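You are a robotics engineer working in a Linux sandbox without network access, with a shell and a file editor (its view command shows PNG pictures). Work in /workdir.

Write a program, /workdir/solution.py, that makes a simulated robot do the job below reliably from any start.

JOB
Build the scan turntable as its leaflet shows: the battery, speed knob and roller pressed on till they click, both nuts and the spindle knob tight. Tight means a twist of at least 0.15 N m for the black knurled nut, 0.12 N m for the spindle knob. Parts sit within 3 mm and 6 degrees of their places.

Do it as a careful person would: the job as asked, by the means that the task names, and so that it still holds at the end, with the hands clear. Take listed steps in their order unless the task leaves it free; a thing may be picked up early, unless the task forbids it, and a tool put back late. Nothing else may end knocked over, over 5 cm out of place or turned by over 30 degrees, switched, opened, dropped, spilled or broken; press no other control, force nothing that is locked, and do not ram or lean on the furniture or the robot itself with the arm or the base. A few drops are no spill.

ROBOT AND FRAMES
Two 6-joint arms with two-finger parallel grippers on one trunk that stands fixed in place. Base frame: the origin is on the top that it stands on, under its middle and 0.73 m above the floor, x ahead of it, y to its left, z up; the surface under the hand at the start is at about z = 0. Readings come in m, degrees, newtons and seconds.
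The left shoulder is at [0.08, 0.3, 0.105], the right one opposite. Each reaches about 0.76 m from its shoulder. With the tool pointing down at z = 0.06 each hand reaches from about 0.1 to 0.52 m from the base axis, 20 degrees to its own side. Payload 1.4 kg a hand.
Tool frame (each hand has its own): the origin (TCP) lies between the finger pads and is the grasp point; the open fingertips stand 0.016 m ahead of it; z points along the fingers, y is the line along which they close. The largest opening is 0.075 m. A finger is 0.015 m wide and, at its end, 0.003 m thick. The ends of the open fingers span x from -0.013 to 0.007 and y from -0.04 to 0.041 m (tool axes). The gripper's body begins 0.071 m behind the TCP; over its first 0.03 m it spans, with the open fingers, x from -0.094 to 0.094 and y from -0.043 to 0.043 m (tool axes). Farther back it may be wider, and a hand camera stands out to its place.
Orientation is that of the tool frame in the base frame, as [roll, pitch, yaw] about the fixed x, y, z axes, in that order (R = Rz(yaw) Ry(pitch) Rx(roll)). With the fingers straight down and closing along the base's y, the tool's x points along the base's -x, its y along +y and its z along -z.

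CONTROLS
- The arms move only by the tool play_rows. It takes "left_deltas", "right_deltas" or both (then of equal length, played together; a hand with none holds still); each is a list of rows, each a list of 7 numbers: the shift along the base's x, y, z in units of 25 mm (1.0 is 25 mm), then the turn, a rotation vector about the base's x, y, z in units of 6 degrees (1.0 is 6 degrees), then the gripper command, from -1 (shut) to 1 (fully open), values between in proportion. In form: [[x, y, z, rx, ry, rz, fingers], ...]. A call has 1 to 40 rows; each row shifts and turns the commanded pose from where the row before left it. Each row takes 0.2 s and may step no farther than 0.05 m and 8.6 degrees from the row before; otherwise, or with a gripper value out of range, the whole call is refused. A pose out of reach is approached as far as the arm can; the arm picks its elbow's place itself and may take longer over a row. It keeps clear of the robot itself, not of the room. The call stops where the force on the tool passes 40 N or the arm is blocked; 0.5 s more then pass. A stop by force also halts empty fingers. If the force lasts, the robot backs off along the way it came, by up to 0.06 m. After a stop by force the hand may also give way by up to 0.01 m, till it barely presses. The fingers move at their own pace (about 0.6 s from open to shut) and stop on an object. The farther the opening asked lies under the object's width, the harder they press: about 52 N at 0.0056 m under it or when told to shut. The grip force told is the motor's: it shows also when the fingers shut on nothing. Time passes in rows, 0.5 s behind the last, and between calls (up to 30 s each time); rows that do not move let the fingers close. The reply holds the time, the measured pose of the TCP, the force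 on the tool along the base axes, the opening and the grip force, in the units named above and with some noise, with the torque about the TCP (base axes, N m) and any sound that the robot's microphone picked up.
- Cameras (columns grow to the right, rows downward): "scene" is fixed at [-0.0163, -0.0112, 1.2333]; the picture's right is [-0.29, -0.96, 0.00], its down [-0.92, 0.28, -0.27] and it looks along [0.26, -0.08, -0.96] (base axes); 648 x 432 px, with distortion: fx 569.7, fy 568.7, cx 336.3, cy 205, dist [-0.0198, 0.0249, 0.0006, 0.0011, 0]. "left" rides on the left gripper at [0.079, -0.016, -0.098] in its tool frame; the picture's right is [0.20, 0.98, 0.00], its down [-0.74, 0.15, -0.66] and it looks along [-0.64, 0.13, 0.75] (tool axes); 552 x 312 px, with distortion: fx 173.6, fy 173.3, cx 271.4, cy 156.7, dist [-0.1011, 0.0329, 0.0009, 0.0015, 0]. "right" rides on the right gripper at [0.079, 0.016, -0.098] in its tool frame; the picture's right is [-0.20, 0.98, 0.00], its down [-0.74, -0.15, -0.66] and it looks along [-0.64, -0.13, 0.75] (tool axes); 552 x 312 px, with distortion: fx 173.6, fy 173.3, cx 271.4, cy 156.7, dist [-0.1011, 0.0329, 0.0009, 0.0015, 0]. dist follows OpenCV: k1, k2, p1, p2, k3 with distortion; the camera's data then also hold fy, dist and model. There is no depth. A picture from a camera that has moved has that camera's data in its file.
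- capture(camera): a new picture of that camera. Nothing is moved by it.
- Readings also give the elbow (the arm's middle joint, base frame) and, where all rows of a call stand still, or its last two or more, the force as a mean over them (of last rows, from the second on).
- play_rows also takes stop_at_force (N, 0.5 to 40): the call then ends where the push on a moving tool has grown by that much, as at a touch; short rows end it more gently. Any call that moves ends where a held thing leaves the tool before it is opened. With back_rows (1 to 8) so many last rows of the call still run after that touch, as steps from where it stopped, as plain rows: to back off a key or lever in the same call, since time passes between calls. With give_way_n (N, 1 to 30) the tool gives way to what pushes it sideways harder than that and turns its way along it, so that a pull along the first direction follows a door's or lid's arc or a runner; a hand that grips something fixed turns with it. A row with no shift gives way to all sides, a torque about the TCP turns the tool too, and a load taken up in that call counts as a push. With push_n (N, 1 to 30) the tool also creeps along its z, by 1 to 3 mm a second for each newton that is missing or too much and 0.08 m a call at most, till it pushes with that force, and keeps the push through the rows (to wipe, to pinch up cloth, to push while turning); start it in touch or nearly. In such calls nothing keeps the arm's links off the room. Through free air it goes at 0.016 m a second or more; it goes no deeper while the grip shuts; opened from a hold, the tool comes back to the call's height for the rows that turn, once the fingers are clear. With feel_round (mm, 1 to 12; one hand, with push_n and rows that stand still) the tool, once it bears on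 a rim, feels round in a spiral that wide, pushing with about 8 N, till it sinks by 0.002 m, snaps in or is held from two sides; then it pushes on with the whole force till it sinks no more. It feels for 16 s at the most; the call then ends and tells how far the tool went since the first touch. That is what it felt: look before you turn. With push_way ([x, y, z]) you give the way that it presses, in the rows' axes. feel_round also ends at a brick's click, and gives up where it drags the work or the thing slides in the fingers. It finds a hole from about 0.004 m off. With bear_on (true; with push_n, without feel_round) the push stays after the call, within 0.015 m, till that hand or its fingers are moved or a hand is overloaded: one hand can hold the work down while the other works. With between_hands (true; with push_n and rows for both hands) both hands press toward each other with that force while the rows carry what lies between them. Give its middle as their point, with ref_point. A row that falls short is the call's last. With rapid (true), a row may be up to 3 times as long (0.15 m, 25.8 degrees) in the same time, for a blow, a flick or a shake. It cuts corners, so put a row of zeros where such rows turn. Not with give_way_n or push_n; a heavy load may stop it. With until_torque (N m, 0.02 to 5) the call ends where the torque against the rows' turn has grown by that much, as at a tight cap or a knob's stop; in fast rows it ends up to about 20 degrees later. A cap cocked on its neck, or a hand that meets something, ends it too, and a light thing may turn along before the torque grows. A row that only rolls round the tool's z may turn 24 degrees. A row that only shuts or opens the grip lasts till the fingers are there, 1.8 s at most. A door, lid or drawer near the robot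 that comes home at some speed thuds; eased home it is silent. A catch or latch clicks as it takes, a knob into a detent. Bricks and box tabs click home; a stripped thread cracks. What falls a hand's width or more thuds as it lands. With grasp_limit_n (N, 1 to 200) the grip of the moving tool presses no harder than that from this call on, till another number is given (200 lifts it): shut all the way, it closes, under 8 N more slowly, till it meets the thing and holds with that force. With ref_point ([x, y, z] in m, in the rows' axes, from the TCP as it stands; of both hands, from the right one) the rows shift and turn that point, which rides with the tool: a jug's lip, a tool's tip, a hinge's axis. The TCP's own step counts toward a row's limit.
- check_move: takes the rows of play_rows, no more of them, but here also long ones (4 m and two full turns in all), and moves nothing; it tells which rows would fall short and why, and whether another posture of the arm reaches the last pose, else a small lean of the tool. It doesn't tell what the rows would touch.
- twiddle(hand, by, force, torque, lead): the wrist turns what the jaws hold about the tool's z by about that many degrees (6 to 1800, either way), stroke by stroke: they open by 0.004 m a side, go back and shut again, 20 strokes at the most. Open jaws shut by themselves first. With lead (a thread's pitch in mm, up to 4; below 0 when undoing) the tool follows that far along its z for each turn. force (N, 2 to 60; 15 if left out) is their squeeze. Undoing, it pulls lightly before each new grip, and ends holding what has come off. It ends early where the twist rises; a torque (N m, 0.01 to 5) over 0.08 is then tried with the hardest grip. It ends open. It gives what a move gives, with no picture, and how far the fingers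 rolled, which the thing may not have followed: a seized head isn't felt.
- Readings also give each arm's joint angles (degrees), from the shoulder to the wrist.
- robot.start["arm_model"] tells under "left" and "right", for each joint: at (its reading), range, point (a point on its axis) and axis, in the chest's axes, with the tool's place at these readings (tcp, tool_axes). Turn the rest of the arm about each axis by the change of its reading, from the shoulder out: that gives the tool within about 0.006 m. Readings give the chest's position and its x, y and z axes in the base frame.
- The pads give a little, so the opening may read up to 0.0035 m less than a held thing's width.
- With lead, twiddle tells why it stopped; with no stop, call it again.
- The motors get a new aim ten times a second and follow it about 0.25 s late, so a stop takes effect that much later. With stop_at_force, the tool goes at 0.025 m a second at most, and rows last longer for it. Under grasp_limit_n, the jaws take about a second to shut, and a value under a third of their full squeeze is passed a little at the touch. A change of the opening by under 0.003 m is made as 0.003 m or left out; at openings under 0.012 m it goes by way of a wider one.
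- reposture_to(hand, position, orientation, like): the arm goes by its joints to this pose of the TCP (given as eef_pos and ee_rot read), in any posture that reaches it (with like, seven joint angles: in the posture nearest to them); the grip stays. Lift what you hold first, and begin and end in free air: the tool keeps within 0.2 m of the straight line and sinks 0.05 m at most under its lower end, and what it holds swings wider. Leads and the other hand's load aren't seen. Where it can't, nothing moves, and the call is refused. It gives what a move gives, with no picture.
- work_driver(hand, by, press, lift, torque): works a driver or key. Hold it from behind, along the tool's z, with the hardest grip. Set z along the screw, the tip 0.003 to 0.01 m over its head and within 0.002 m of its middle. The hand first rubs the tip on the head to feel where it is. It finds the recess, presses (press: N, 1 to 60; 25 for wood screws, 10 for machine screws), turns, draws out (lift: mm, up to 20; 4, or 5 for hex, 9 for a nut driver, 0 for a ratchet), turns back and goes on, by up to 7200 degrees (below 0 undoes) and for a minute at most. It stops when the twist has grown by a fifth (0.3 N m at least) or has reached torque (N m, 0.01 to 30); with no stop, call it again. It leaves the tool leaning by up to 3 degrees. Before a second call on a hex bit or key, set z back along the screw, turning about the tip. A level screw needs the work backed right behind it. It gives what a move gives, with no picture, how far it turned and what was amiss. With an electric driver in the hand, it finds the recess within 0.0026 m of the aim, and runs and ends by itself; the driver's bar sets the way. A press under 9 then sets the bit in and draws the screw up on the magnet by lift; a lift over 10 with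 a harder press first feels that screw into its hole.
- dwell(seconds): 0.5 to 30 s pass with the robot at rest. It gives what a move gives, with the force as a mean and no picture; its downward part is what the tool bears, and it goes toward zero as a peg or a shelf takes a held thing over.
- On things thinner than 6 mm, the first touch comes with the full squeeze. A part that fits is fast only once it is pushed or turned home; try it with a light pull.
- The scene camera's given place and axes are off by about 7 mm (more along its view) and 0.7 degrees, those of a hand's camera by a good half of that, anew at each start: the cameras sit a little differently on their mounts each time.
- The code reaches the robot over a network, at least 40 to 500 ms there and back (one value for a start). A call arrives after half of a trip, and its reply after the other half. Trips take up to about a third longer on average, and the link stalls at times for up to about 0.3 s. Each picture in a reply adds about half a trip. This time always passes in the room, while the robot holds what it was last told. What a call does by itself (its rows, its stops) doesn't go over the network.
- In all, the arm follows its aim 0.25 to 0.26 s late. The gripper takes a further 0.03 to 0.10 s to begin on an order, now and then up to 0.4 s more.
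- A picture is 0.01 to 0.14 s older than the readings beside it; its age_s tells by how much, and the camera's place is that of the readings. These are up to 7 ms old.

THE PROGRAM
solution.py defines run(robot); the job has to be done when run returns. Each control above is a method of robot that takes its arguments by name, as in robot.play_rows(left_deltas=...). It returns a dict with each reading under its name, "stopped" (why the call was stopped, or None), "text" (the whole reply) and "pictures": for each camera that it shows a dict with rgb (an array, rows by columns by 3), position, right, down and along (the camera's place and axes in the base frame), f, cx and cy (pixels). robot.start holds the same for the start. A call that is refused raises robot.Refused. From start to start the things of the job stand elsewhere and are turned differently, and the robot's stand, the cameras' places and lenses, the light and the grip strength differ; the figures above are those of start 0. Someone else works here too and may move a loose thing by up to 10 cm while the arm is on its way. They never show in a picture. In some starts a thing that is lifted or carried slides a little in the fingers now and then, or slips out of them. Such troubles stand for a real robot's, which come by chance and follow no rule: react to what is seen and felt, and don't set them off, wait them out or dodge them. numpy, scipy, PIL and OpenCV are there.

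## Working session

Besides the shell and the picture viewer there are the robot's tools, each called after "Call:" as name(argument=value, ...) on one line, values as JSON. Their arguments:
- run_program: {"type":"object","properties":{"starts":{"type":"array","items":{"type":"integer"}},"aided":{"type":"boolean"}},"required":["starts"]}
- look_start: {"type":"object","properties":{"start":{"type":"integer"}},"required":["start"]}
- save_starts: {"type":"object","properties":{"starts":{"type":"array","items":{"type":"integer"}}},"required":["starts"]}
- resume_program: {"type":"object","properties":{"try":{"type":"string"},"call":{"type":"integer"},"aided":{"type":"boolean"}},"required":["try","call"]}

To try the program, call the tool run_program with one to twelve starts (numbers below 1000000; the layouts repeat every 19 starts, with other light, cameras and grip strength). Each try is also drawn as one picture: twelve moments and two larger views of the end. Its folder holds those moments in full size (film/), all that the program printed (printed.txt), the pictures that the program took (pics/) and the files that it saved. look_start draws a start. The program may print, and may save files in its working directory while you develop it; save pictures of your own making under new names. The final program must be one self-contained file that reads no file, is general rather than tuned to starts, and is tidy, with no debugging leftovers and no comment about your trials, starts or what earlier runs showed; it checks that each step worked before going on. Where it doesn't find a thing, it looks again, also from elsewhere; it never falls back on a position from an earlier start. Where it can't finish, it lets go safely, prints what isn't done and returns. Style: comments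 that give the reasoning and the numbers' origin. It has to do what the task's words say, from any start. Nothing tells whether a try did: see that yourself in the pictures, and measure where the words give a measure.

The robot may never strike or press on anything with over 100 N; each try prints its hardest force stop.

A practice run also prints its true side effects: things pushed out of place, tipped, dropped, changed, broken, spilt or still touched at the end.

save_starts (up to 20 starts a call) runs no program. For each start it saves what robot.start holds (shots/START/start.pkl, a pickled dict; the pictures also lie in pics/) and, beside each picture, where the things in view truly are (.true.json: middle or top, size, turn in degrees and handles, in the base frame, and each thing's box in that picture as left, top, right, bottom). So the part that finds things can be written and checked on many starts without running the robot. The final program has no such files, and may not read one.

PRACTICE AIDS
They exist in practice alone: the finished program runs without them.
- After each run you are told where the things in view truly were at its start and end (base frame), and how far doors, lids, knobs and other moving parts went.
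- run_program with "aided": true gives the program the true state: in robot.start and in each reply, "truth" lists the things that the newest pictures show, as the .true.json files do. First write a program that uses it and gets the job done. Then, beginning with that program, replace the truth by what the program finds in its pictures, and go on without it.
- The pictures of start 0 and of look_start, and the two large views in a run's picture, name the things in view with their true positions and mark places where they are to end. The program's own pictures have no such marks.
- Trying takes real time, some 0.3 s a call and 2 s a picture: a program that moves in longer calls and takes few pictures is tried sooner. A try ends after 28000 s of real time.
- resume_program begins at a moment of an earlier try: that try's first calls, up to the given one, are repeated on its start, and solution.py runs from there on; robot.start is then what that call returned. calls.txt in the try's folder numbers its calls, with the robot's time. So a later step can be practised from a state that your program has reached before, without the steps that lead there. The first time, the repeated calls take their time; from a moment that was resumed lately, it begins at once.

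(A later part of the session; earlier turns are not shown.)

```bash
cd /workdir/dev; cat src/d_view.py src/e_kin.py src/e_scan.py
```

```text
# ---------------------------------------------------------------------------
# Pictures, and fitting a shape's edges to one.
# ---------------------------------------------------------------------------

def sample(image, pixels):
    """Interpolated values of an image at an array of (column, row)."""
    grid = pixels.reshape(-1, pixels.shape[-2], 2).astype(np.float32)
    out = cv2.remap(image, grid, None, cv2.INTER_CUBIC, borderMode=cv2.BORDER_REPLICATE)
    return out.reshape(pixels.shape[:-1] + image.shape[2:])


class View:
    """A picture with its camera.  `pose` is the best guess of where the camera truly was, and
    `blind` marks the pixels in which the robot is in the way."""

    def __init__(self, picture):
        self.rgb = np.asarray(picture['rgb'], np.float32)
        left, _, right = np.linalg.svd(np.array([picture[k] for k in ('right', 'down', 'along')], float).T)
        self.told = self.pose = pose(picture['position'], left @ right)
        self.focus = np.array([picture['f'], picture.get('fy', picture['f'])])
        self.centre = np.array([picture['cx'], picture['cy']])
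        self.dist = np.array(picture.get('dist', np.zeros(5)), float)
        self.size = np.array(self.rgb.shape[1::-1])
        self.blind = np.zeros(self.rgb.shape[:2], np.uint8)
        self.arm = self.joints = None  # Of a hand's camera.

    @property
    def eye(self):
        return self.pose[:3, 3]

    def to_pixels(self, local):
        """Pixels of points in the camera's frame (OpenCV's lens model)."""
        x, y = (local[..., i] / np.maximum(local[..., 2], MM) for i in (0, 1))
        k1, k2, p1, p2, k3 = self.dist
        r2 = np.minimum(x * x + y * y, 4)  # Beyond the picture's corners the polynomial means nothing.
        gain = 1 + r2 * (k1 + r2 * (k2 + r2 * k3))
        bent = [x * gain + 2 * p1 * x * y + p2 * (r2 + 2 * x * x), y * gain + p1 * (r2 + 2 * y * y) + 2 * p2 * x * y]
        return np.stack(bent, -1) * self.focus + self.centre

    def project(self, points):
        return self.to_pixels((points - self.eye) @ self.pose[:3, :3])

    def on_plane(self, pixels, z=0.0):
        """Where the pixels' sight lines meet a level plane (far away, if they don't)."""
        pixels = np.asarray(pixels, float)
        matrix = np.array([[self.focus[0], 0, self.centre[0]], [0, self.focus[1], self.centre[1]], [0, 0, 1]])
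        flat = cv2.undistortPointsIter(pixels.reshape(-1, 1, 2), matrix, self.dist, None, None, (3, 20, 1e-6))
        rays = np.c_[flat[:, 0], np.ones(len(flat))] @ self.pose[:3, :3].T
        points = self.eye + rays * ((z - self.eye[2]) / np.minimum(rays[:, 2:], -1e-3))
        return points.reshape(pixels.shape[:-1] + (3,))

    def shows(self, pixels, border=3):
        inside = ((pixels >= border) & (pixels < self.size - 1 - border)).all(-1)
        whole = np.clip(pixels + 0.5, 0, self.size - 1).astype(int)
        return inside & (self.blind[whole[..., 1], whole[..., 0]] == 0)

    def blank(self, points, margin):
        """Marks the convex hull of these points, widened by `margin` pixels, as blind."""
        local = (points - self.eye) @ self.pose[:3, :3]
        pixels = self.to_pixels(local[local[:, 2] > 10 * MM])
        if len(pixels) > 2:
            hull = cv2.convexHull(np.clip(pixels, -5000, 5000).round().astype(np.int32))
            cv2.fillConvexPoly(self.blind, hull, 1)
            cv2.polylines(self.blind, [hull], True, 1, 2 * margin)

    def edge_marks(self, shape, place, others=()):
        """The shape's edge points that show here: world points, their pixels, the edges' normals
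        in the picture (pointing outward where the edge has a sign), and the signs."""
        rows = Thing(shape, place).edges(self.eye)
        points, ways = rows[:, :3], rows[:, 3:6]
        pixels = self.project(points)
        seen = self.shows(pixels)
        for other in others:
            seen[seen] = ~other.hides(points[seen], self.eye)
        points, pixels, ways = points[seen], pixels[seen], ways[seen]
        along = unit(self.project(points + 0.1 * MM * ways) - pixels)
        return points, pixels, along[:, ::-1] * [-1, 1], rows[seen, 6]

    def edge_profiles(self, pixels, normals, signs, reach):
        """Strength of the colour step across each mark, at offsets of up to `reach` pixels, and
        the local brightness, against which a step is weighed."""
        offsets = np.arange(-reach - 1, reach + 1.1, 0.5)
        line = pixels[:, None] + offsets[:, None] * normals[:, None]
        along = (normals[:, ::-1] * [-1, 1])[:, None]
        colours = sum(sample(self.rgb, line + k * along) for k in (-1, 0, 1)) / 3
        step = (colours[:, 4:] - colours[:, :-4]) / 2
        strength = np.where(signs[:, None] == 0, np.sqrt((step * step).mean(2)),
                            np.maximum(signs[:, None] * step.mean(2), 0))
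        return offsets[2:-2], strength, colours[:, 2:-2].mean(2) + 40

    def nearest_edges(self, pixels, normals, signs, reach):
        """For each mark the offset of the likeliest edge, and a weight from 0 to 1 for its clarity."""
        offsets, strength, level = self.edge_profiles(pixels, normals, signs, reach)
        before, here, after = strength[:, :-2], strength[:, 1:-1], strength[:, 2:]
        contrast = np.where((here >= before) & (here > after), here / level[:, 1:-1], 0)
        best = np.argmax(np.sqrt(contrast) * np.exp(-(offsets[1:-1] / reach) ** 2), 1)
        before, here, after, contrast = (a[np.arange(len(best)), best] for a in (before, here, after, contrast))
        vertex = 0.5 * (before - after) / np.minimum(before - 2 * here + after, -1e-6)
        # The grain of the pictures alone gives contrasts of about 0.015.
        return offsets[best + 1] + 0.5 * np.clip(vertex, -1, 1), np.clip((contrast - 0.015) / 0.05, 0, 1)

    def pixel_rates(self, points, normals):
        """Pixels that each mark moves along its normal for a metre of shift in x, y and z."""
        moved = self.project(points + 0.01 * MM * np.eye(3)[:, None]) - self.project(points)
        return (moved * normals).sum(2).T / (0.01 * MM)


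class Fit:
    """Pose of a shape as one view shows it.  `doubt` is the covariance of the guess (of a step
    about the shape's origin).  Gives `pose`, `info` (inverse covariance from the picture alone),
    `count` (edge points in view) and `match` (the share of them that lie on an edge)."""

    def __init__(self, view, shape, guess, doubt, others=(), reaches=(4, 3, 2, 2), start=None):
        self.pose, self.doubt = guess if start is None else start, doubt
        self.info, self.count, self.match = np.zeros((6, 6)), 0, 0.0
        prior = np.linalg.inv(doubt)
        for reach in reaches:
            points, pixels, normals, signs = view.edge_marks(shape, self.pose, others)
            self.count = len(points)
            if self.count < 10:
                self.match = 0.0
                return
            offsets, clarity = view.nearest_edges(pixels, normals, signs, reach)
            rates = view.pixel_rates(points, normals)
            rates = np.c_[rates, np.cross(points - self.pose[:3, 3], rates)]
            # Neighbouring marks share their errors: all together count like 60 of 0.35 pixels each.
            worth = clarity * np.where(signs == 0, 0.6, 1) / (0.35 ** 2 * max(2, self.count / 60))
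            away, step = gap(self.pose, guess), np.zeros(6)
            for scale in reach * np.array([1, 0.5, 0.33, 0.25, 0.25]):
                weights = worth / (1 + ((offsets - rates @ step) / scale) ** 2)
                self.info = rates.T @ (weights[:, None] * rates)
                step = np.linalg.solve(self.info + prior, rates.T @ (weights * offsets) - prior @ away)
            self.pose = nudged(self.pose, step)
            self.match = np.mean(np.minimum(2 * clarity, 1) * (np.abs(offsets - rates @ step) < 0.9))
        self.doubt = np.linalg.inv(self.info + prior)


def edge_scores(view, shape, guess, places, others=(), blur=1.0):
    """How well the shape's edges lie on the picture's, for each of a stack of poses near a guess."""
    points, _, normals, signs = view.edge_marks(shape, guess, others)
    if len(points) < 10:
        return np.zeros(len(places))
    soft = np.log(cv2.GaussianBlur(view.rgb, (0, 0), blur) + 40)
    slopes = [cv2.Sobel(soft, -1, 1 - k, k) * (view.blind == 0)[..., None].astype(np.float32) / 8 for k in (0, 1)]
    keep = slice(None, None, 1 + len(points) // 400)
    points, normals, signs = carry(inverse(guess), points[keep]), normals[keep].astype(np.float32), signs[keep]
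    scores = []
    for batch in np.array_split(places, 1 + len(places) // 500):
        pixels = view.project(carry(batch, points)).astype(np.float32)
        step = sum(cv2.remap(slopes[k], pixels, None, cv2.INTER_LINEAR) * normals[:, k, None] for k in (0, 1))
        value = np.where(signs == 0, 0.6 * np.sqrt((step * step).mean(2)), signs * step.mean(2))
        scores.append(np.clip(value * (1 + blur) / 0.12, -0.5, 1).mean(1))
    return np.concatenate(scores)


def search_fit(view, shape, guess, doubt, others=()):
    """A Fit from a guess that may be many pixels off: poses are drawn at random from the doubt,
    and then again more narrowly around the best of them."""
    draw = lambda count: RANDOM.multivariate_normal(np.zeros(6), doubt, count)
    rough = view.project(nudged(guess, draw(50))[:, :3, 3]).std(0).max()
    steps, width = 1.2 * draw(int(np.clip(12 * rough ** 2, 300, 5000))), min(0.5, 3 / rough)
    for blur, kept in (1.8, 24), (1.4, 12), (1.0, 3):
        steps = steps[np.argsort(-edge_scores(view, shape, guess, nudged(guess, steps), others, blur))[:kept]]
        if kept > 3:
            steps, width = np.vstack([steps, steps.repeat(40, 0) + width * draw(40 * kept)]), width * 0.6
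    return max((Fit(view, shape, guess, doubt, others, start=nudged(guess, step)) for step in steps),
               key=lambda fit: fit.match)


# ---------------------------------------------------------------------------
# An arm's geometry.
# ---------------------------------------------------------------------------

JOINTS = [0, 1, 3, 4, 5, 6]  # The readings' third joint is a fixed dummy.
TOOL_DOWN = np.diag([-1.0, 1.0, -1.0])


class Linkage:
    """Joint angles to tool pose and back.  The arm swings about an upright axis, pitches about
    three parallel ones, and ends in two wrist axes that cross, so there is a closed form."""

    def __init__(self, model, chest):
        self.stand, self.zero = np.eye(4), np.radians(model['at'])[JOINTS]
        self.low, self.high = np.radians(model['range'])[JOINTS].T
        self.points = np.array(model['point'])[JOINTS] + chest
        self.axes = unit(np.array(model['axis'])[JOINTS])
        left, _, right = np.linalg.svd(np.array(model['tool_axes']).T)
        self.tool = pose(np.add(model['tcp'], chest), left @ right)
        # Restate it all for the posture in which the arm points ahead and the tool straight down.
        square = self.zero * [0, 1, 1, 1, 0, 0] + [0, 0, 0, 0, np.pi / 2, 0]
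        pointing = self.forward(square)[:3, 2]
        square[3] += np.arctan2(pointing[0], -pointing[2])
        self.tool, self.points, axes = self.frames(square)
        self.zero, self.axes = square, np.round(axes)
        self.points[:, 1] = self.points[0, 1]
        self.points[4] = self.points[5] = [*self.points[5, :2], self.points[4, 2]]

    def amended(self, offsets, stand, longer):
        """The same arm with offsets in its joints, standing elsewhere, and with its tool shifted."""
        out = copy.copy(self)
        out.zero, out.stand, out.tool = self.zero - offsets, stand, self.tool @ pose(longer)
        return out

    def frames(self, q):
        """The tool's pose, and a point on and the direction of each joint's axis."""
        spins = turn((q - self.zero)[..., None] * self.axes)
        t, points, axes = self.stand, [], []
        for i, (point, axis) in enumerate(zip(self.points, self.axes)):
            t = t @ pose(point - spins[..., i, :, :] @ point, spins[..., i, :, :])
            points.append(carry(t, point[None])[..., 0, :])
            axes.append(t[..., :3, :3] @ axis)
        return t @ self.tool, np.stack(points, -2), np.stack(axes, -2)

    def forward(self, q):
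        return self.frames(q)[0]

    def jacobian(self, q, point=None):
        """Step of the tool (about the TCP or a given point) for each joint's turn."""
        tool, points, axes = self.frames(q)
        point = tool[..., None, :3, 3] if point is None else point
        return np.swapaxes(np.concatenate([np.cross(axes, point - points), axes], -1), -1, -2)

    def inverse(self, tool):
        """Joint angles with the elbow up; not a number where the arm is too short."""
        motion = inverse(self.stand) @ tool @ inverse(self.tool)
        wrist = carry(motion, self.points[4:5])[..., 0, :] - self.points[0] * [1, 1, 0]
        swing = np.arctan2(wrist[..., 1], wrist[..., 0])
        rest = about(2, -swing) @ motion[..., :3, :3]  # = Ry(pitch) Rx(tip) Rz(roll)
        pitch = np.arctan2(rest[..., 0, 2], rest[..., 2, 2])
        tip = -np.arcsin(np.clip(rest[..., 1, 2], -1, 1))
        roll = np.arctan2(rest[..., 1, 0], rest[..., 1, 1])
        # In the arm's plane a point is x - iz, so that a pitch multiplies it by exp(i pitch).
        shoulder, elbow, fist, cross = (p[0] - 1j * p[2] for p in self.points[1:5])
        upper, fore = elbow - shoulder, fist - elbow
        goal = (self.points[0, 0] + length(wrist[..., :2]) - 1j * wrist[..., 2]
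                - (cross - fist) * np.exp(1j * pitch) - shoulder)
        cosine = (np.abs(goal) ** 2 - abs(upper) ** 2 - abs(fore) ** 2) / (2 * abs(upper) * abs(fore))
        bend = np.arccos(np.where(np.abs(cosine) < 1, cosine, np.nan)) - np.angle(fore / upper)
        with np.errstate(invalid='ignore'):
            lift = np.angle(goal / (upper + fore * np.exp(1j * bend)))
        turns = np.stack([swing, lift, bend, pitch - lift - bend, tip, roll], -1)
        return self.zero + turns * self.axes.sum(1)

    def room(self, q):
        """Angle to the nearest end of a joint's range."""
        return np.nan_to_num(np.minimum(q - self.low, self.high - q).min(-1), nan=-1)


# A finger's cross-sections in the tool frame, from its tip back, as measured in the hand camera's
# pictures (mm): z; far and near x; inner and outer y, counted from the gripping face.
FINGER = np.array([[14, -3.5, 6.8, 0, 2.7], [9, -8.6, 7.6, 0.1, 3.2], [-3, -19.3, 7.6, 0.3, 5.2],
                   [-16, -29.1, 8.4, 0.6, 7.2], [-37, -46.8, 9, 1.6, 15.4], [-57, -57, 8.8, 1.8, 23.6],
                   [-87, -62, 9, 2, 26]]) * MM


def finger_corners(side, opening):
    """Corners of the sections of the finger on the -y or +y side."""
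    return np.array([[[x, side * (opening / 2 + y), s[0]] for x in s[1:3] for y in s[3:5]] for s in FINGER])


class FingerOutline:
    """The dark fingers' outline as their own camera sees it; it can be fitted like a shape."""

    def __init__(self, opening):
        self.rows = []
        for side in -1, 1:
            corners = finger_corners(side, opening)
            line = np.vstack([corners[5::-1, 3], corners[:1, 2], corners[:5, 0]])
            self.rows += [line_edge(a, b, side, 2 * MM) for a, b in zip(line, line[1:])]

    def edges(self, eye):
        return np.vstack(self.rows)


def block(*ranges):
    """Corners of a box, from its ranges of x, y and z in mm."""
    return np.array(list(itertools.product(*ranges))) * MM


def hand_pieces(opening):
    """Convex pieces of the gripper, as points in the tool frame."""
    pieces = [block((-94, 14), (-48, 48), (-101, -66)), block((-80, -8), (-36, 36), (-200, -101))]
    for side in (-1, 1):
        corners = finger_corners(side, opening)
        pieces += [corners[i:i + 2].reshape(-1, 3) for i in range(len(corners) - 1)]
    return pieces


def finger_balls(opening):
    """Balls (x, y, z, radius in the tool frame) that fill the fingers, from the tips back."""
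    balls = []
    for z in np.array([14.7, 11, 7, 2, -3, -9, -15, -22, -30, -39, -49, -60, -74]) * MM:
        far, near, inner, outer = (np.interp(-z, -FINGER[:, 0], column) for column in FINGER.T[1:])
        radius = max(outer - inner, 2.6 * MM) / 2
        for x in np.linspace(far + radius, near - radius, 5):
            balls += [[x, side * (opening / 2 + inner + radius), z, radius] for side in (-1, 1)]
    return np.array(balls)


def body_balls(camera):
    """The same for the gripper's body, the wrist, and the camera on its stalk."""
    balls = [[x, y, -84, 19] for x in np.linspace(-76, -4, 5) for y in (-30, -10, 10, 30)]
    balls += [[-44, 0, z, 38] for z in (-125, -160)] + [[x, 0, -108, 13] for x in (25, 45)]
    return np.vstack([np.array(balls) * MM, [*(camera + np.array([4, 0, -5]) * MM), 21 * MM]])


class Terrain:
    """Heights of what stands on the table, for telling how far points are from all of it."""
    CELL = 2 * MM
    CORNER, CELLS = np.array([-0.2, -0.9]), np.array([550, 900])
    RANGES = np.array([0, 1, 2, 3, 4, 6, 8, 11, 14, 18, 23, 29, 36, 46])  # In cells.

    def __init__(self, pieces):
        """Each convex piece counts as solid from its highest point down."""
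        heights = np.zeros(self.CELLS, np.float32)
        for piece in sorted(pieces, key=lambda points: points[:, 2].max()):
            cv2.fillConvexPoly(heights, cv2.convexHull(self.cells(piece)[:, ::-1].copy()), float(piece[:, 2].max()))
        layers = [heights]
        for step in np.diff(self.RANGES):
            layers.append(cv2.dilate(layers[-1], cv2.getStructuringElement(cv2.MORPH_ELLIPSE, (2 * step + 1,) * 2)))
        self.highest = np.stack(layers, -1)  # The highest top within each range.
        self.beside = (np.r_[0, (self.RANGES[1:] + self.RANGES[:-1]) / 2] * self.CELL).astype(np.float32)

    def cells(self, points):
        return np.clip((points[..., :2] - self.CORNER) / self.CELL + 0.5, 0, self.CELLS - 1).astype(np.int32)

    def distance(self, points):
        """Distance of each point from the nearest thing or the table, up to 82 mm."""
        cells = self.cells(points)
        over = np.maximum(points[..., 2:].astype(np.float32) - self.highest[cells[..., 0], cells[..., 1]], 0)
        return np.minimum(np.sqrt((over * over + self.beside ** 2).min(-1)), self.beside[-1])

    def is_bare(self, point, radius):
        """Whether nothing stands within this radius of a point on the table."""
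        return self.highest[(*self.cells(point), np.searchsorted(self.beside, min(radius, self.beside[-1])))] == 0


# ---------------------------------------------------------------------------
# Finding things: each kind is drawn into the picture, to see where it explains the colours.
# ---------------------------------------------------------------------------

# A tone is log brightness, log red over green, and log blue over green, all counted from the
# mat's, so that exposure and colour cast drop out.  These are the measured tones of upper faces.
TONES = {'white': (0.5, 0.31, 0.1), 'chrome': (0.2, 0.3, 0.1), 'metal': (0.05, 0.28, 0.11), 'grey': (-0.25, 0.28, 0.17),
         'dark': (-0.6, 0.24, 0.12), 'black': (-0.75, 0.23, 0.13), 'hole': (-1, 0.25, 0.12),
         'blue': (-0.22, -0.05, 0.62), 'green': (-0.25, -0.38, -0.28), 'print': (0.15, 0.08, -0.05),
         'yellow': (-0.05, 0.5, -1.1), 'orange': (-0.15, 0.98, -0.41), 'copper': (-0.1, 0.75, -0.25),
         'red': (-0.38, 1.41, 0.23), 'wood': (0.05, 0.57, -0.25)}
SHADE = np.array([-0.4, -0.1, -0.05])  # What a side face differs by.
TONE_WEIGHTS = np.float32([1, 2.5, 2.5])  # Brightness varies 2.5 times as much as hue does.


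def grown(mask, pixels):
    return cv2.dilate(mask.astype(np.uint8), cv2.getStructuringElement(cv2.MORPH_ELLIPSE, (2 * pixels + 1,) * 2)) > 0


class Sighting(Thing):
    """`gain` is how much of the picture's difference from bare mat the thing explains;
    `quality`, up to 1, how fully it does so, and how clear of other things it stands.  `worth`
    is how far it is believed; below 0, how firmly it is taken for something else."""

    def __init__(self, shape, place, gain, quality):
        super().__init__(shape, place)
        self.gain, self.quality, self.worth = gain, quality, quality


class Scan:
    """The tones of a view, but for the pixels that the `known` convex pieces cover."""
    BORDER = 4

    def __init__(self, view, known=()):
        self.view = view = copy.copy(view)
        view.blind = view.blind.copy()
        for piece in known:
            view.blank(piece, 1)
        self.open = (view.blind == 0).astype(np.float32)
        tones = np.log(view.rgb + 12) @ np.float32([[1 / 3, 1, 0], [1 / 3, -1, -1], [1 / 3, 0, 1]])
        green = (tones[..., 1] < -0.15) & (np.abs(tones[..., 2] + 0.13) < 0.15)
        self.tones = tones - np.median(tones[green], 0) if green.any() else tones
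        # Shadows only darken the mat; glare brightens it and washes out its colour.
        light, red, blue = cv2.split(cv2.GaussianBlur(self.tones, (0, 0), 0.8))
        self.mat = self.open * ((np.abs(blue) < 0.11) & (red > -0.17) & (light > -0.7)
                                & (red < np.interp(light, [-0.7, 0, 0.4], [0.06, 0.11, 0.23])))
        pure = self.open * ~grown(self.mat == 0, 1)
        self.backdrop = (cv2.GaussianBlur(self.tones * pure[..., None], (0, 0), 6)
                         / (cv2.GaussianBlur(pure, (0, 0), 6)[..., None] + 0.01))
        self.excess = (self.tones - self.backdrop) * TONE_WEIGHTS * self.open[..., None]

    def draw(self, shape, place):
        """A patch with the thing's tones times their cover, the cover, and the patch's corner."""
        faces = []
        for solid, piece in zip(shape.solids, Thing(shape, place).pieces):
            # Of a ball, or of a solid that does not stand level, most of what shows faces up.
            level, tone = abs(place[2, 2]) > 0.9 and not isinstance(solid, Ball), np.array(TONES[solid.colour])
            top = [(piece[piece[:, 2] > piece[:, 2].max() - MM], tone)]
            faces.append([(piece, tone + SHADE * level)] + top * int(level))
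        faces = sum(sorted(faces, key=lambda solid: -length(solid[0][0].mean(0) - self.view.eye)), [])
        faces += [(carry(place, points), TONES[colour]) for points, colour in shape.patches if place[2, 2] > 0.9]
        pixels = self.view.project(np.vstack([points for points, _ in faces]))
        low = np.floor(pixels.min(0)).astype(int) - self.BORDER
        size = np.minimum(np.ceil(pixels.max(0)).astype(int) + self.BORDER + 1 - low, self.view.size)
        fine = 3 if size.max() < 50 else 1
        patch = np.zeros((*size[::-1] * fine, 4), np.float32)
        outlines = np.split(((pixels - low + 0.5) * fine).astype(np.int32), np.cumsum([len(points) for points, _ in faces]))
        for outline, (_, tone) in zip(outlines, faces):
            cv2.fillConvexPoly(patch, cv2.convexHull(outline), (*tone, 1))
        patch = cv2.GaussianBlur(cv2.resize(patch, size, interpolation=cv2.INTER_AREA), (0, 0), 0.7)
        return patch[..., :3], patch[..., 3], low

    @staticmethod
    def window(image, low, high):
        """Part of an image; it is zero beyond the image's edges."""
        return cv2.warpAffine(image, np.float32([[1, 0, -low[0]], [0, 1, -low[1]]]), high - low, flags=cv2.INTER_NEAREST)

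    def is_bare(self, thing, share=0.65):
        """Whether the picture shows the mat where this thing would be."""
        _, cover, low = self.draw(thing.shape, thing.pose)
        return (self.window(self.mat, low, low + cover.shape[::-1]) * cover).sum() > share * cover.sum()

    def match(self, shape, place, reach, count=1):
        """The best sightings of a thing within `reach` pixels of this place."""
        tones, cover, low = self.draw(shape, place)
        high = low + cover.shape[::-1]
        excess, visible, mat = (self.window(image, low - reach, high + reach) for image in (self.excess, self.open, self.mat))
        expected = (tones - cover[..., None] * self.window(self.backdrop, low, high).mean((0, 1))) * TONE_WEIGHTS
        power, body = (expected * expected).sum(2), cover > 0.1
        rim = grown(body, 3) & ~grown(body, 1)
        total = lambda image, kernel: cv2.matchTemplate(image, kernel.astype(np.float32), cv2.TM_CCORR)
        gain = 2 * total(excess, expected) - total(visible, power)
        quality = (gain / np.maximum(total((excess * excess).sum(2), body), 0.6 * power.sum() + 1e-3)
                   * np.minimum(1, total(mat, rim) / np.maximum(0.85 * total(visible, rim), 0.5 * rim.sum() + 1)))
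        score = np.maximum(gain, 0) * quality
        rows, columns = np.nonzero(score == cv2.dilate(score, np.ones((7, 7))))
        best = np.argsort(-quality[rows, columns])[:count]
        middle = carry(place, shape.middle[None])
        moved = self.view.on_plane(self.view.project(middle) + np.c_[columns[best], rows[best]] - reach, middle[0, 2])
        return [Sighting(shape, shifted(place, shift), gain[at], quality[at])
                for shift, at in zip(moved - middle, zip(rows[best], columns[best]))]

    def search(self, shape, postures, wanted, tile=64, least=0.45):
        """Sightings of a shape in any of these postures, wherever `wanted` holds for its middle.
        Within a tile of the picture a thing looks much the same, wherever it is."""
        found = []
        for corner in itertools.product(*(range(0, size, tile) for size in self.view.size)):
            corners = corner + tile * np.array([[0.5, 0.5], [0, 0], [0, 1], [1, 0], [1, 1]])
            spots = self.view.on_plane(corners, carry(postures[0], shape.middle[None])[0, 2])
            if wanted(spots).any() and self.window(self.open - self.mat, *corners[1::3].astype(int)).sum() > 8:
                for posture in postures:
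                    for seen in self.match(shape, shifted(posture, spots[0] * [1, 1, 0]), tile // 2 + 2, 3):
                        if seen.quality > least - 0.2 and wanted(seen.pose[:3, 3]):
                            found += self.match(shape, seen.pose, 3)
        return [seen for seen in found if seen.quality > least]


def overlap(a, b):
    """Whether two things on the table would take up the same room."""
    ends = [np.vstack(thing.pieces)[:, :2].astype(np.float32) / MM for thing in (a, b)]
    return cv2.intersectConvexConvex(*map(cv2.convexHull, ends))[0] > 20


def likeliest(sightings):
    """The best sightings that can all be true at once."""
    kept = []
    for seen in sorted(sightings, key=lambda seen: -seen.gain * seen.quality):
        if not any(overlap(seen, other) for other in kept):
            kept.append(seen)
    return kept
```

```bash
cd /workdir/dev; cat src/f_arm.py src/g_calib.py src/h_table.py
```

```text
# ---------------------------------------------------------------------------
# Driving an arm.
# ---------------------------------------------------------------------------

WIDEST = 0.075
# Friction keeps each joint this far behind its command (measured by reversing small steps).
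SLACK = np.radians([0.25, 0.6, 0.5, 0.55, 0.43, 0.38])
# Swung outward and raised, an arm is out of the other's way and of the scene camera's view.
PARKED = np.radians([-70, -10, 75, 80, 90, 0])
LINK_RADIUS = 0.04


class Arm:
    """Joint angles are those that the motors read.  `motors` turns them into the poses in which the
    robot reads and is commanded, `link` into true poses, as calibration has found them."""

    def __init__(self, robot, side):
        self.robot, self.side = robot, side
        self.link = self.motors = Linkage(robot.start['arm_model'][side], np.array(robot.start['chest position']))
        self.sounds = ''         # All that has been heard since this was last emptied.
        self.read(robot.start)
        self.mount = self.told_mount = inverse(self.tool) @ View(robot.start['pictures'][side]).told
        self.aim = self.joints   # The command, which the rows only ever shift.
        self.goal = self.joints  # What the joints should read by now.
        self.lag = np.zeros(6)   # The way in which each joint last moved.
        self.bias = np.zeros(6)  # What it takes beyond the slack to bring the joints to their goal.
        self.span = WIDEST       # The opening that is asked for.

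    def read(self, reply):
        value = lambda name: np.array(reply[f'{self.side}_{name}'], float)
        self.joints = np.radians(value('joint angles'))[JOINTS]
        self.sharpen(pose(value('eef_pos'), Rotation.from_euler('xyz', value('ee_rot'), degrees=True).as_matrix()))
        self.force, self.torque, self.opening = value('wrist_force'), value('ft_torque'), float(value('opening'))
        self.sounds += str(reply.get('heard') or '')

    def sharpen(self, told):
        """The joint angles are rounded more coarsely than the tool's pose."""
        finer = self.motors.inverse(told)
        if np.all(np.abs(finer - self.joints) < 2 * DEG):
            self.joints = finer

    @property
    def tool(self):
        return self.link.forward(self.joints)

    @property
    def sent(self):
        """Where the tool was last sent."""
        return self.link.forward(self.goal)

    @property
    def held_up(self):
        """How far the tool stands above where it was sent: a measure of how hard it presses."""
        return self.tool[2, 3] - self.sent[2, 3]

    def pieces(self, with_hand):
        """Convex pieces that cover the arm, with the plate that it stands on."""
        tool, points, _ = self.link.frames(self.joints)
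        foot, ball = points[0] * [1, 1, 0], Ball(1.4 * LINK_RADIUS / MM, 0, 'dark').surface(0.02)
        ends = [*points[1:5 if with_hand else 4]]
        links = [np.vstack([a + ball, b + ball]) for a, b in zip(ends, ends[1:])]
        hand = [carry(tool, piece) for piece in hand_pieces(self.opening)]
        return [foot + block((-40, 40), (-104, 104), (0, 4))] + links + hand * with_hand

    def reaches(self, joints, margin=3 * DEG):
        return self.link.room(joints) > margin

    def rows(self, aims, pace, span):
        """Rows that command these motor angles in turn, `pace` times as long as they may be."""
        course = [self.aim]
        for aim in aims:
            ends = self.motors.forward(np.linspace(course[-1], aim, 9))
            steps = gap(ends[1:], ends[:-1])
            count = 8 * max(length(steps[:, :3]).max() / 0.046, length(steps[:, 3:]).max() / (8.2 * DEG)) / pace
            course += list(np.linspace(course[-1], aim, max(1, int(np.ceil(count))) + 1)[1:])
        poses = self.motors.forward(np.array(course))
        steps = gap(poses[1:], poses[:-1]) / np.repeat([0.025, 6 * DEG], 3)
        return np.c_[steps, np.full(len(steps), 2 * span / WIDEST - 1)].tolist()

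    def admits(self, tool, span):
        """Asks the robot whether it would let the hand come to this pose, or finds it too near its body."""
        joints = self.link.inverse(tool)
        rows = self.rows([self.lifted(joints, 0.12), joints], 2, min(span, WIDEST))
        return 'fall short' not in self.robot.check_move(**{f'{self.side}_deltas': rows[:40]})['text']

    def drive(self, aims, pace, **options):
        """Gives why the robot stopped short of the last of these motor angles, or None."""
        rows = self.rows(aims, pace, self.span)
        for first in range(0, len(rows), 40):
            reply = self.robot.play_rows(**{f'{self.side}_deltas': rows[first:first + 40]}, **options)
            self.read(reply)
            if reply['stopped'] or 'out of reach' in reply['text']:
                # The robot then takes its command back to where the arm stands.
                self.aim = self.goal = self.joints
                self.lag = np.zeros(6)
                return reply['stopped'] or 'out of reach'
        self.aim = aims[-1]
        return None

    def attempt(self, path, pace=0.3, **options):
        """Moves through these joint angles, commanding each joint ahead by its slack.  Gives why
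        the robot stopped short, or None."""
        path, aims = np.atleast_2d(path), []
        if not np.all(self.reaches(path, -3 * DEG)):
            raise Setback(f'the {self.side} arm cannot reach there')
        for goal in path:
            self.lag = np.where(np.abs(goal - self.goal) > 0.06 * DEG, np.sign(goal - self.goal), self.lag)
            self.goal = goal
            aims.append(goal + self.bias + SLACK * self.lag)
        return self.drive(aims, pace, **options)

    def follow(self, path, pace=0.3):
        stop = self.attempt(path, pace)
        if stop:
            raise Setback(stop)

    def slide(self, *tools, step=8 * MM, pace=0.3):
        """Moves the tool in straight lines through these poses, by at most `step` a row."""
        way = [self.sent]
        for tool in tools:
            run = gap(tool, way[-1])
            count = 1 + int(max(length(run[:3]), 0.1 * length(run[3:])) / step)
            way += list(nudged(way[-1], np.linspace(0, 1, count + 1)[1:, None] * run))
        self.follow(self.link.inverse(np.array(way[1:])), pace)

    def rise(self, height):
        """Goes straight up from where the tool stands, as far as the arm reaches."""
        path = self.link.inverse(raised(self.tool, np.linspace(0, height, 2 + int(height / (8 * MM)))))
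        path = path[np.logical_and.accumulate(self.reaches(path, 0))]
        if len(path):
            self.follow(path)

    def relax(self):
        """Takes the pressure off what the tool bears on."""
        self.goal, self.lag = self.joints, np.zeros(6)
        self.follow(self.goal)

    def set_fingers(self, span):
        self.span = float(np.clip(span, 0, WIDEST))
        self.follow(self.goal)

    def learn(self):
        """In free air, takes what the joints lack of their goal into the bias.  Each move scatters by
        0.2 degrees in every joint, so misses of that size count only half."""
        miss = self.goal - self.joints
        self.bias = self.bias + miss - 0.5 * np.clip(miss, -0.4 * DEG, 0.4 * DEG)

    def settle(self, point, within):
        """Corrects the command until a point of the tool (in its frame) is where it was sent."""
        for _ in range(4):
            miss = gap(self.sent @ pose(point), self.tool @ pose(point))
            if length(miss[:2]) < within and abs(miss[2]) < within + MM and length(miss[3:]) < 1.2 * DEG:
                break
            self.learn()
            lack = self.goal - self.joints
            self.lag = np.where(np.abs(lack) > 0.12 * DEG, np.sign(lack), 0.5 * self.lag)
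            self.follow(self.goal)

    def look(self):
        """A picture from the hand, with the fingers masked."""
        view = View(self.robot.capture(camera=self.side)['pictures'][self.side])
        self.sharpen(view.told @ inverse(self.told_mount))
        view.arm, view.joints, view.pose = self, self.joints, self.tool @ self.mount
        for piece in hand_pieces(self.opening):
            view.blank(carry(self.tool, piece), 3)
        return view

    def clearances(self, terrain, joints, opening, load=np.zeros((0, 3))):
        """For each of a stack of postures, the room around each of the balls that fill the hand
        (its tips first) and the arm's links, and around the points of a load."""
        tool, points, _ = self.link.frames(joints)
        hand = np.vstack([finger_balls(opening), body_balls(self.mount[:3, 3]), np.c_[load, np.zeros(len(load))]])
        middles = carry(tool, hand[:, :3])
        # The robot halts a hand 30 to 70 mm from the middle of its own upper arm, so room there counts half.
        own = (np.minimum(from_line(middles, points[..., 1, :], points[..., 2, :]),
                          from_line(middles, points[..., 1, :], points[..., 0, :] * [1, 1, 0])) - hand[:, 3] - 0.025) / 2
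        shares = [(1, 0.7)] + [(2, share) for share in np.linspace(0, 1, 6)] + [(3, 1)]
        links = np.stack([points[..., i, :] * (1 - s) + points[..., i + 1, :] * s for i, s in shares], -2)
        return np.concatenate([np.minimum(terrain.distance(middles) - hand[:, 3], own),
                               terrain.distance(links) - LINK_RADIUS], -1)

    def lifted(self, joints, height):
        """The posture with the TCP straight above at this height; the tool leans outward if it has to."""
        tool = self.link.forward(joints)
        if tool[2, 3] >= height:
            return joints
        outward = -self.link.frames(joints)[2][1]
        tools = pose([*tool[:2, 3], height], turn(np.radians(np.arange(0, 76, 3))[:, None] * outward) @ tool[:3, :3])
        options = self.link.inverse(tools)
        options = options[self.reaches(options, 1 * DEG)]
        return options[0] if len(options) else joints

    def route(self, terrain, goal, load=np.zeros((0, 3)), floor=0.0, margin=0.018):
        """Joint angles of a clear way to a goal: up to `floor` at least, across and down, as low as will
        do.  Near its ends a way may be as tight as they are.  Gives the way and how much room it lacks."""
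        best = None
        for height in np.r_[floor, np.arange(max(floor, 0.03) + 0.02, 0.28, 0.03)]:
            sides = []
            for end in self.goal, goal:
                low = self.link.forward(end)[2, 3]
                sides.append([end] + [self.lifted(end, z) for z in np.arange(height, low + 0.005, -0.03)[::-1]])
            way = np.array(sides[0] + sides[1][::-1])
            fine = np.vstack([np.linspace(a, b, 2 + int(np.abs(b - a).max() / (1.5 * DEG))) for a, b in zip(way, way[1:])])
            clear = self.clearances(terrain, fine, self.span or self.opening, load)
            points = self.link.forward(fine)[:, :3, 3]
            needed = np.min([clear[i] - 2 * MM + 0.2 * length(points - points[i])[:, None] for i in (0, -1)], 0)
            lack = (np.minimum(needed, margin) - clear).max()
            if best is None or lack < best[1] - MM:
                best = way[1:], lack
            if lack <= 2 * MM:
                break
        return best

    def vantages(self, terrain, target, distances, margin, slants=(20,)):
        """Clear postures in which the camera sees a point from these distances, `slants` degrees off
        the tool's z (at 39 the fingers are in the way).  Gives them and the cameras' poses."""
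        grid = np.meshgrid(np.arange(0, 360, 15), np.arange(-20, 61, 10), (-20, 0, 20), slants, distances)
        yaw, tilt, bank, slant, distance = (axis.ravel() for axis in grid)
        rotation = about(2, yaw * DEG) @ about(1, -tilt * DEG) @ about(0, bank * DEG) @ TOOL_DOWN
        sight = distance[:, None] * np.c_[-np.sin(slant * DEG), 0 * slant, np.cos(slant * DEG)] + self.mount[:3, 3]
        joints = self.link.inverse(pose(target - (rotation @ sight[..., None])[..., 0], rotation))
        joints = joints[self.reaches(joints, 6 * DEG)]
        if len(joints):
            joints = joints[self.clearances(terrain, joints, WIDEST).min(1) > margin]
        return joints, self.link.forward(joints) @ self.mount if len(joints) else np.zeros((0, 4, 4))


# ---------------------------------------------------------------------------
# Calibration.  The readings are off by fixed joint offsets of some degrees, and the cameras by
# their mounts.  Pictures of the fingers, and of the base from different postures, tell both.
# ---------------------------------------------------------------------------

# Expected sizes of an arm's errors: joint offsets (6), the TCP's shift at the start (3), the lean
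# of the arm's stand (2), the tool's shift on the wrist (3), the camera's shift and turn (6).
ARM_ERRORS = np.r_[np.radians([0.7, 0.7, 0.8, 3.5, 3, 3]), np.array([4, 4, 8]) * MM, [0.5 * DEG] * 2,
                   np.array([1, 1, 3]) * MM, [4 * MM] * 3, [0.4 * DEG] * 3]
# What such a calibration leaves over (play and sag), as a step of the camera.
CAMERA_SCATTER = spread(0.5 * MM, 0.15 * DEG)
FINGER_SCATTER = spread(0.3 * MM, 0.4 * DEG)


class Calibration:
    """Unknowns: the errors of each arm, then x, y and yaw of the base, counted from a first guess.
    A sighting is of the base from some joint angles, or (with no angles) of the arm's own fingers."""

    def __init__(self, arms, base):
        self.arms, self.guess = list(arms), base
        self.scales = np.r_[np.tile(ARM_ERRORS, len(self.arms)), 0.01, 0.01, 2 * DEG]
        self.values, self.info = np.zeros(len(self.scales)), np.eye(len(self.scales))
        self.sightings = []

    def amended(self, arm, values):
        """The arm's true linkage and camera mount."""
        errors = (values * self.scales)[..., self.arms.index(arm) * len(ARM_ERRORS):]
        offsets, shift, lean, longer, mount, _ = np.split(errors, [6, 9, 11, 14, 20], -1)
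        # The offsets turn the tool by degrees, yet where it starts it is only mm off.
        stand = pose(shift - offsets @ arm.motors.jacobian(arm.motors.zero)[:3].T, turn(lean @ np.eye(2, 3)))
        return arm.motors.amended(offsets, stand, longer), nudged(arm.told_mount, mount)

    def base(self, values=None):
        x, y, yaw = np.moveaxis((self.values if values is None else values)[..., -3:] * self.scales[-3:], -1, 0)
        return standing(self.guess[0, 3] + x, self.guess[1, 3] + y, yaw_of(self.guess) + yaw)

    def expected(self, arm, joints):
        """What is sighted, in the camera's frame; how each unknown moves it there; and its scatter."""
        values = self.values + 1e-4 * np.eye(len(self.values) + 1, len(self.values), -1)
        link, mount = self.amended(arm, values)
        seen = inverse(mount) if joints is None else inverse(link.forward(joints) @ mount) @ self.base(values)
        far = lever(seen[0, :3, 3])
        return seen[0], gap(seen[1:], seen[0]).T / 1e-4, FINGER_SCATTER if joints is None else far @ CAMERA_SCATTER @ far.T

    def gain(self, arm, joints):
        """How much a picture of the base from this posture would add to what is known."""
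        _, rates, scatter = self.expected(arm, joints)
        return np.linalg.slogdet(self.info + rates.T @ np.linalg.solve(3 * scatter, rates))[1]

    def sight(self, view, shape, joints):
        """Fits a shape where this view should show it, working in the camera's frame."""
        view = copy.copy(view)
        view.pose, view.blind = np.eye(4), view.blind * (joints is not None)
        seen, rates, scatter = self.expected(view.arm, joints)
        return search_fit(view, shape, seen, rates @ np.linalg.solve(self.info, rates.T) + 4 * scatter)

    def add(self, arm, joints, fit):
        self.sightings.append((arm, joints, fit.pose, np.linalg.inv(fit.info + np.eye(6))))
        for _ in range(5):
            self.info, pull = np.eye(len(self.values)), -self.values
            for arm, joints, measured, doubt in self.sightings:
                seen, rates, scatter = self.expected(arm, joints)
                miss, weight = gap(measured, seen), np.linalg.inv(doubt + scatter)
                weight /= 1 + min(miss @ weight @ miss / 25, 20)  # One that disagrees with the rest counts less.
                self.info, pull = self.info + rates.T @ weight @ rates, pull + rates.T @ weight @ miss
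            self.values = self.values + np.linalg.solve(self.info, pull)
        for arm in self.arms:
            arm.link, arm.mount = self.amended(arm, self.values)

    def learn(self, view):
        """Takes in what a hand's picture shows of the fingers and the base; tells if it shows the base."""
        # A right fit has 0.7 to 0.95 of its marks on edges, a wrong one under 0.5.
        for shape, joints in (FingerOutline(view.arm.opening), None), (BASE, view.joints):
            fit = self.sight(view, shape, joints)
            if fit.match > 0.6:
                self.add(view.arm, joints, fit)
        return fit.match > 0.6


# ---------------------------------------------------------------------------
# What is known of the table.
# ---------------------------------------------------------------------------

MAST = Shape([Cylinder(radius, 0, top, 'dark') for radius, top in ((54, 15), (40, 70), (26, 150))], pitch=9)
LEAFLET = Shape([Box((306, 433), 0, 3, 'white', sign=-1)], pitch=6)
LEANING = pose(0 * UP, about(1, -59 * DEG)) @ pose([0.153, 0, 0])  # A leaflet, from the middle of its foot.


def find_base(scan):
    """The base's pose, if the view shows it.  Only its rings and pins tell one end from the other."""
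    ahead = lambda p: (p[..., 0] > 0.1) & (p[..., 0] < 0.65) & (np.abs(p[..., 1]) < 0.55)
    doubt = spread([4 * MM, 4 * MM, 8 * MM], [0.7 * DEG, 0.7 * DEG, 4 * DEG])
    fits = [search_fit(scan.view, BASE, seen.pose @ standing(0, 0, half), doubt) for half in (0, np.pi)
            for seen in likeliest(scan.search(BASE, standing(0, 0, np.arange(0, 180, 10) * DEG), ahead, 128, 0.35))[:3]]
    best = max(fits, key=lambda fit: fit.match, default=None)
    note('find_base', fits=[(f.match, f.pose) for f in fits])  # DEV
    return standing(*best.pose[:2, 3], yaw_of(best.pose)) if best and best.match > 0.4 else None


def find_leaflets(view, base):
    """The room that the leaflets take, in strips: ours stands behind the base, the neighbour's to its left."""
    strips, guess = [], standing(base[0, 3] + 0.14, base[1, 3])
    for doubt in spread([0.03, 0.05, MM], [0.1 * DEG, DEG, 2 * DEG]), spread([4 * MM, 0.04, MM], [0.1 * DEG, DEG, DEG]):
        fit = max((search_fit(view, LEAFLET, guess @ LEANING, doubt) for _ in range(3)), key=lambda f: f.match)
        # One that is not made out is given more room.
        place, spare = (fit.pose, 6) if fit.match > 0.5 else (guess @ LEANING, 30)
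        strips += [carry(place, block((x, x + 10), (-216 - spare, 216 + spare), (-3, spare))) for x in range(-153, 153, 10)]
        guess = place @ inverse(LEANING) @ pose([0, 0.67, 0])
    return strips


def find_rack(scan, base):
    """The wooden rack's outline, as a flat piece; it is 15 mm thick."""
    rows, columns = np.nonzero(ndimage.binary_opening(length((scan.tones - TONES['wood']) * TONE_WEIGHTS) < 0.55, iterations=2))
    points = scan.view.on_plane(np.c_[columns, rows], 15 * MM) if len(rows) else np.zeros((0, 3))
    points = points[(np.abs(points[:, 0] - 0.35) < 0.3) & (np.abs(points[:, 1] - base[1, 3]) < 0.45)]
    if len(points) < 100:
        return []
    points = points[length(points - np.median(points, 0)) < 0.11]
    corners = cv2.boxPoints(cv2.minAreaRect(points[:, :2].astype(np.float32)))
    return [np.array([[*corner, z] for corner in corners for z in (0, 15 * MM)])]


class Table:
    """The base's pose, what is fitted to it (in its frame), the loose things, and what stands fixed."""

    def __init__(self, base, arms):
        self.base, self.arms = base, arms
        self.fitted, self.loose = [Thing(BASE, np.eye(4))], []
        self.fixtures, self.rack, self.overview = [], [], None

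    @property
    def build(self):
        return Thing(Assembly(self.fitted), self.base)

    def chart(self, view):
        """Finds the fixtures in a picture of the scene camera.  The wall is where the mat ends."""
        self.fixtures = MAST.pieces + find_leaflets(view, self.base)
        scan = self.scan(view)
        wall = view.on_plane(np.argwhere(ndimage.binary_opening(scan.mat, iterations=4))[::20, ::-1])[:, 0].max()
        self.fixtures.append(block((max(wall, self.base[0, 3] + 0.25) / MM, 900), (-900, 900), (0, 600)))
        self.rack = find_rack(scan, self.base)

    def scan(self, view):
        robot = [piece for arm in self.arms for piece in arm.pieces(arm is not view.arm)]
        return Scan(view, self.fixtures + self.rack + self.build.pieces + robot)

    def terrain(self, arm, extra=()):
        """All that is in this arm's way, with the other arm as a column where it is parked.  Beyond
        our share of the table the neighbour's things are not told apart."""
        y = 300 if arm.side == 'right' else -300
        others = [block((10, 110), (y - 50, y + 50), (0, 450)), block((150, 700), (self.base[1, 3] / MM + 560, 900), (0, 90))]
        things = [piece for thing in [self.build] + self.loose for piece in thing.pieces]
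        return Terrain(self.fixtures + self.rack + things + others + list(extra))

    def is_ours(self, points):
        return (points[..., 0] > 0.02) & (points[..., 0] < 0.72) & (np.abs(points[..., 1] - self.base[1, 3]) < 0.56)

    def needed(self, kind):
        return sum(step.kind is kind for step in STEPS) - sum(thing.shape is kind for thing in self.fitted)

    def parts(self, kind):
        """The loose things that are taken for the parts of this kind."""
        alike = [thing for thing in self.loose if thing.shape is kind and thing.worth > 0]
        return sorted(alike, key=lambda thing: -thing.worth)[:self.needed(kind)]

    def take_in(self, scan, kinds, wanted, near=False):
        """Brings the loose things up to date where `wanted` holds.  A sighting from `near` counts for
        more.  One beyond the yellow line, 0.35 m left of the base, is likely of the neighbour's things."""
        self.loose = [thing for thing in self.loose if not (wanted(thing.pose[:3, 3]) and scan.is_bare(thing))]
        for seen in likeliest([seen for kind in kinds for seen in scan.search(kind, kind.upright, wanted)]):
            seen.worth = seen.quality + 0.3 * near - 2 * np.clip(seen.pose[1, 3] - self.base[1, 3] - 0.35, 0, 0.15)
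            rivals = [thing for thing in self.loose if overlap(thing, seen)]
            if all(abs(thing.worth) < seen.worth for thing in rivals) and not overlap(seen, Thing(BASE, self.base)):
                self.loose = [thing for thing in self.loose if thing not in rivals] + [seen]

    def around(self, part):
        """The things that may hide some of a part."""
        return [self.build] + [other for other in self.loose if other is not part
                               and length(other.pose[:3, 3] - part.pose[:3, 3]) < other.shape.radius + 0.1]

    def host(self, step):
        return next(thing for thing in self.fitted if thing.shape is (step.host or BASE))

    def place(self, step, turn=0.0):
        """Pose of the step's part in the base's frame, once it is fitted."""
        on_host = self.host(step).pose @ standing(*step.at, turn)
        return standing(*on_host[:2, 3], yaw_of(on_host), step.seat)

    def sight_base(self, view, step, part):
        """The base's pose as this view shows it, with `part` in front; brings the step's host up to date.
        This pose shares the calibration's errors with all else in the view, so they drop out."""
        build = self.build
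        away = self.base[:3, 3] - view.eye
        fit = Fit(view, build.shape, self.base, spread(1.5 * MM, 0.4 * DEG, arm=away), [part])
        if fit.match < 0.6:  # The base may have been pushed.
            doubt = spread(1 * MM, 0.3 * DEG, arm=away) + spread([6 * MM, 6 * MM, 0], [0, 0, 3 * DEG])
            fit = max(fit, search_fit(view, build.shape, self.base, doubt, [part]), key=lambda f: f.match)
        note('base', cam=view.pose, tool=view.arm.tool, w=view.arm.opening, pose=fit.pose, match=fit.match, count=fit.count, fitted=[(t.shape, t.pose) for t in self.fitted], part=(part.shape, part.pose))  # DEV
        if fit.match < 0.35:
            raise Setback('the base is not where it was')
        self.base = standing(*fit.pose[:2, 3], yaw_of(fit.pose))
        if step.host:
            # A host has some play in its seat, and the platter may turn.
            host = self.host(step)
            others = [part] + [Thing(t.shape, fit.pose @ t.pose) for t in self.fitted if t is not host]
            doubt = spread([0.4 * MM, 0.4 * MM, 0.2 * MM], [0.1 * DEG, 0.1 * DEG, (4 if step.host is PLATTER else 1) * DEG])
            seen = Fit(view, host.shape, fit.pose @ host.pose, doubt, others)
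            if seen.match > 0.45:
                found = inverse(fit.pose) @ seen.pose
                host.pose = standing(*found[:2, 3], yaw_of(found), host.pose[2, 3])
        return fit.pose
```

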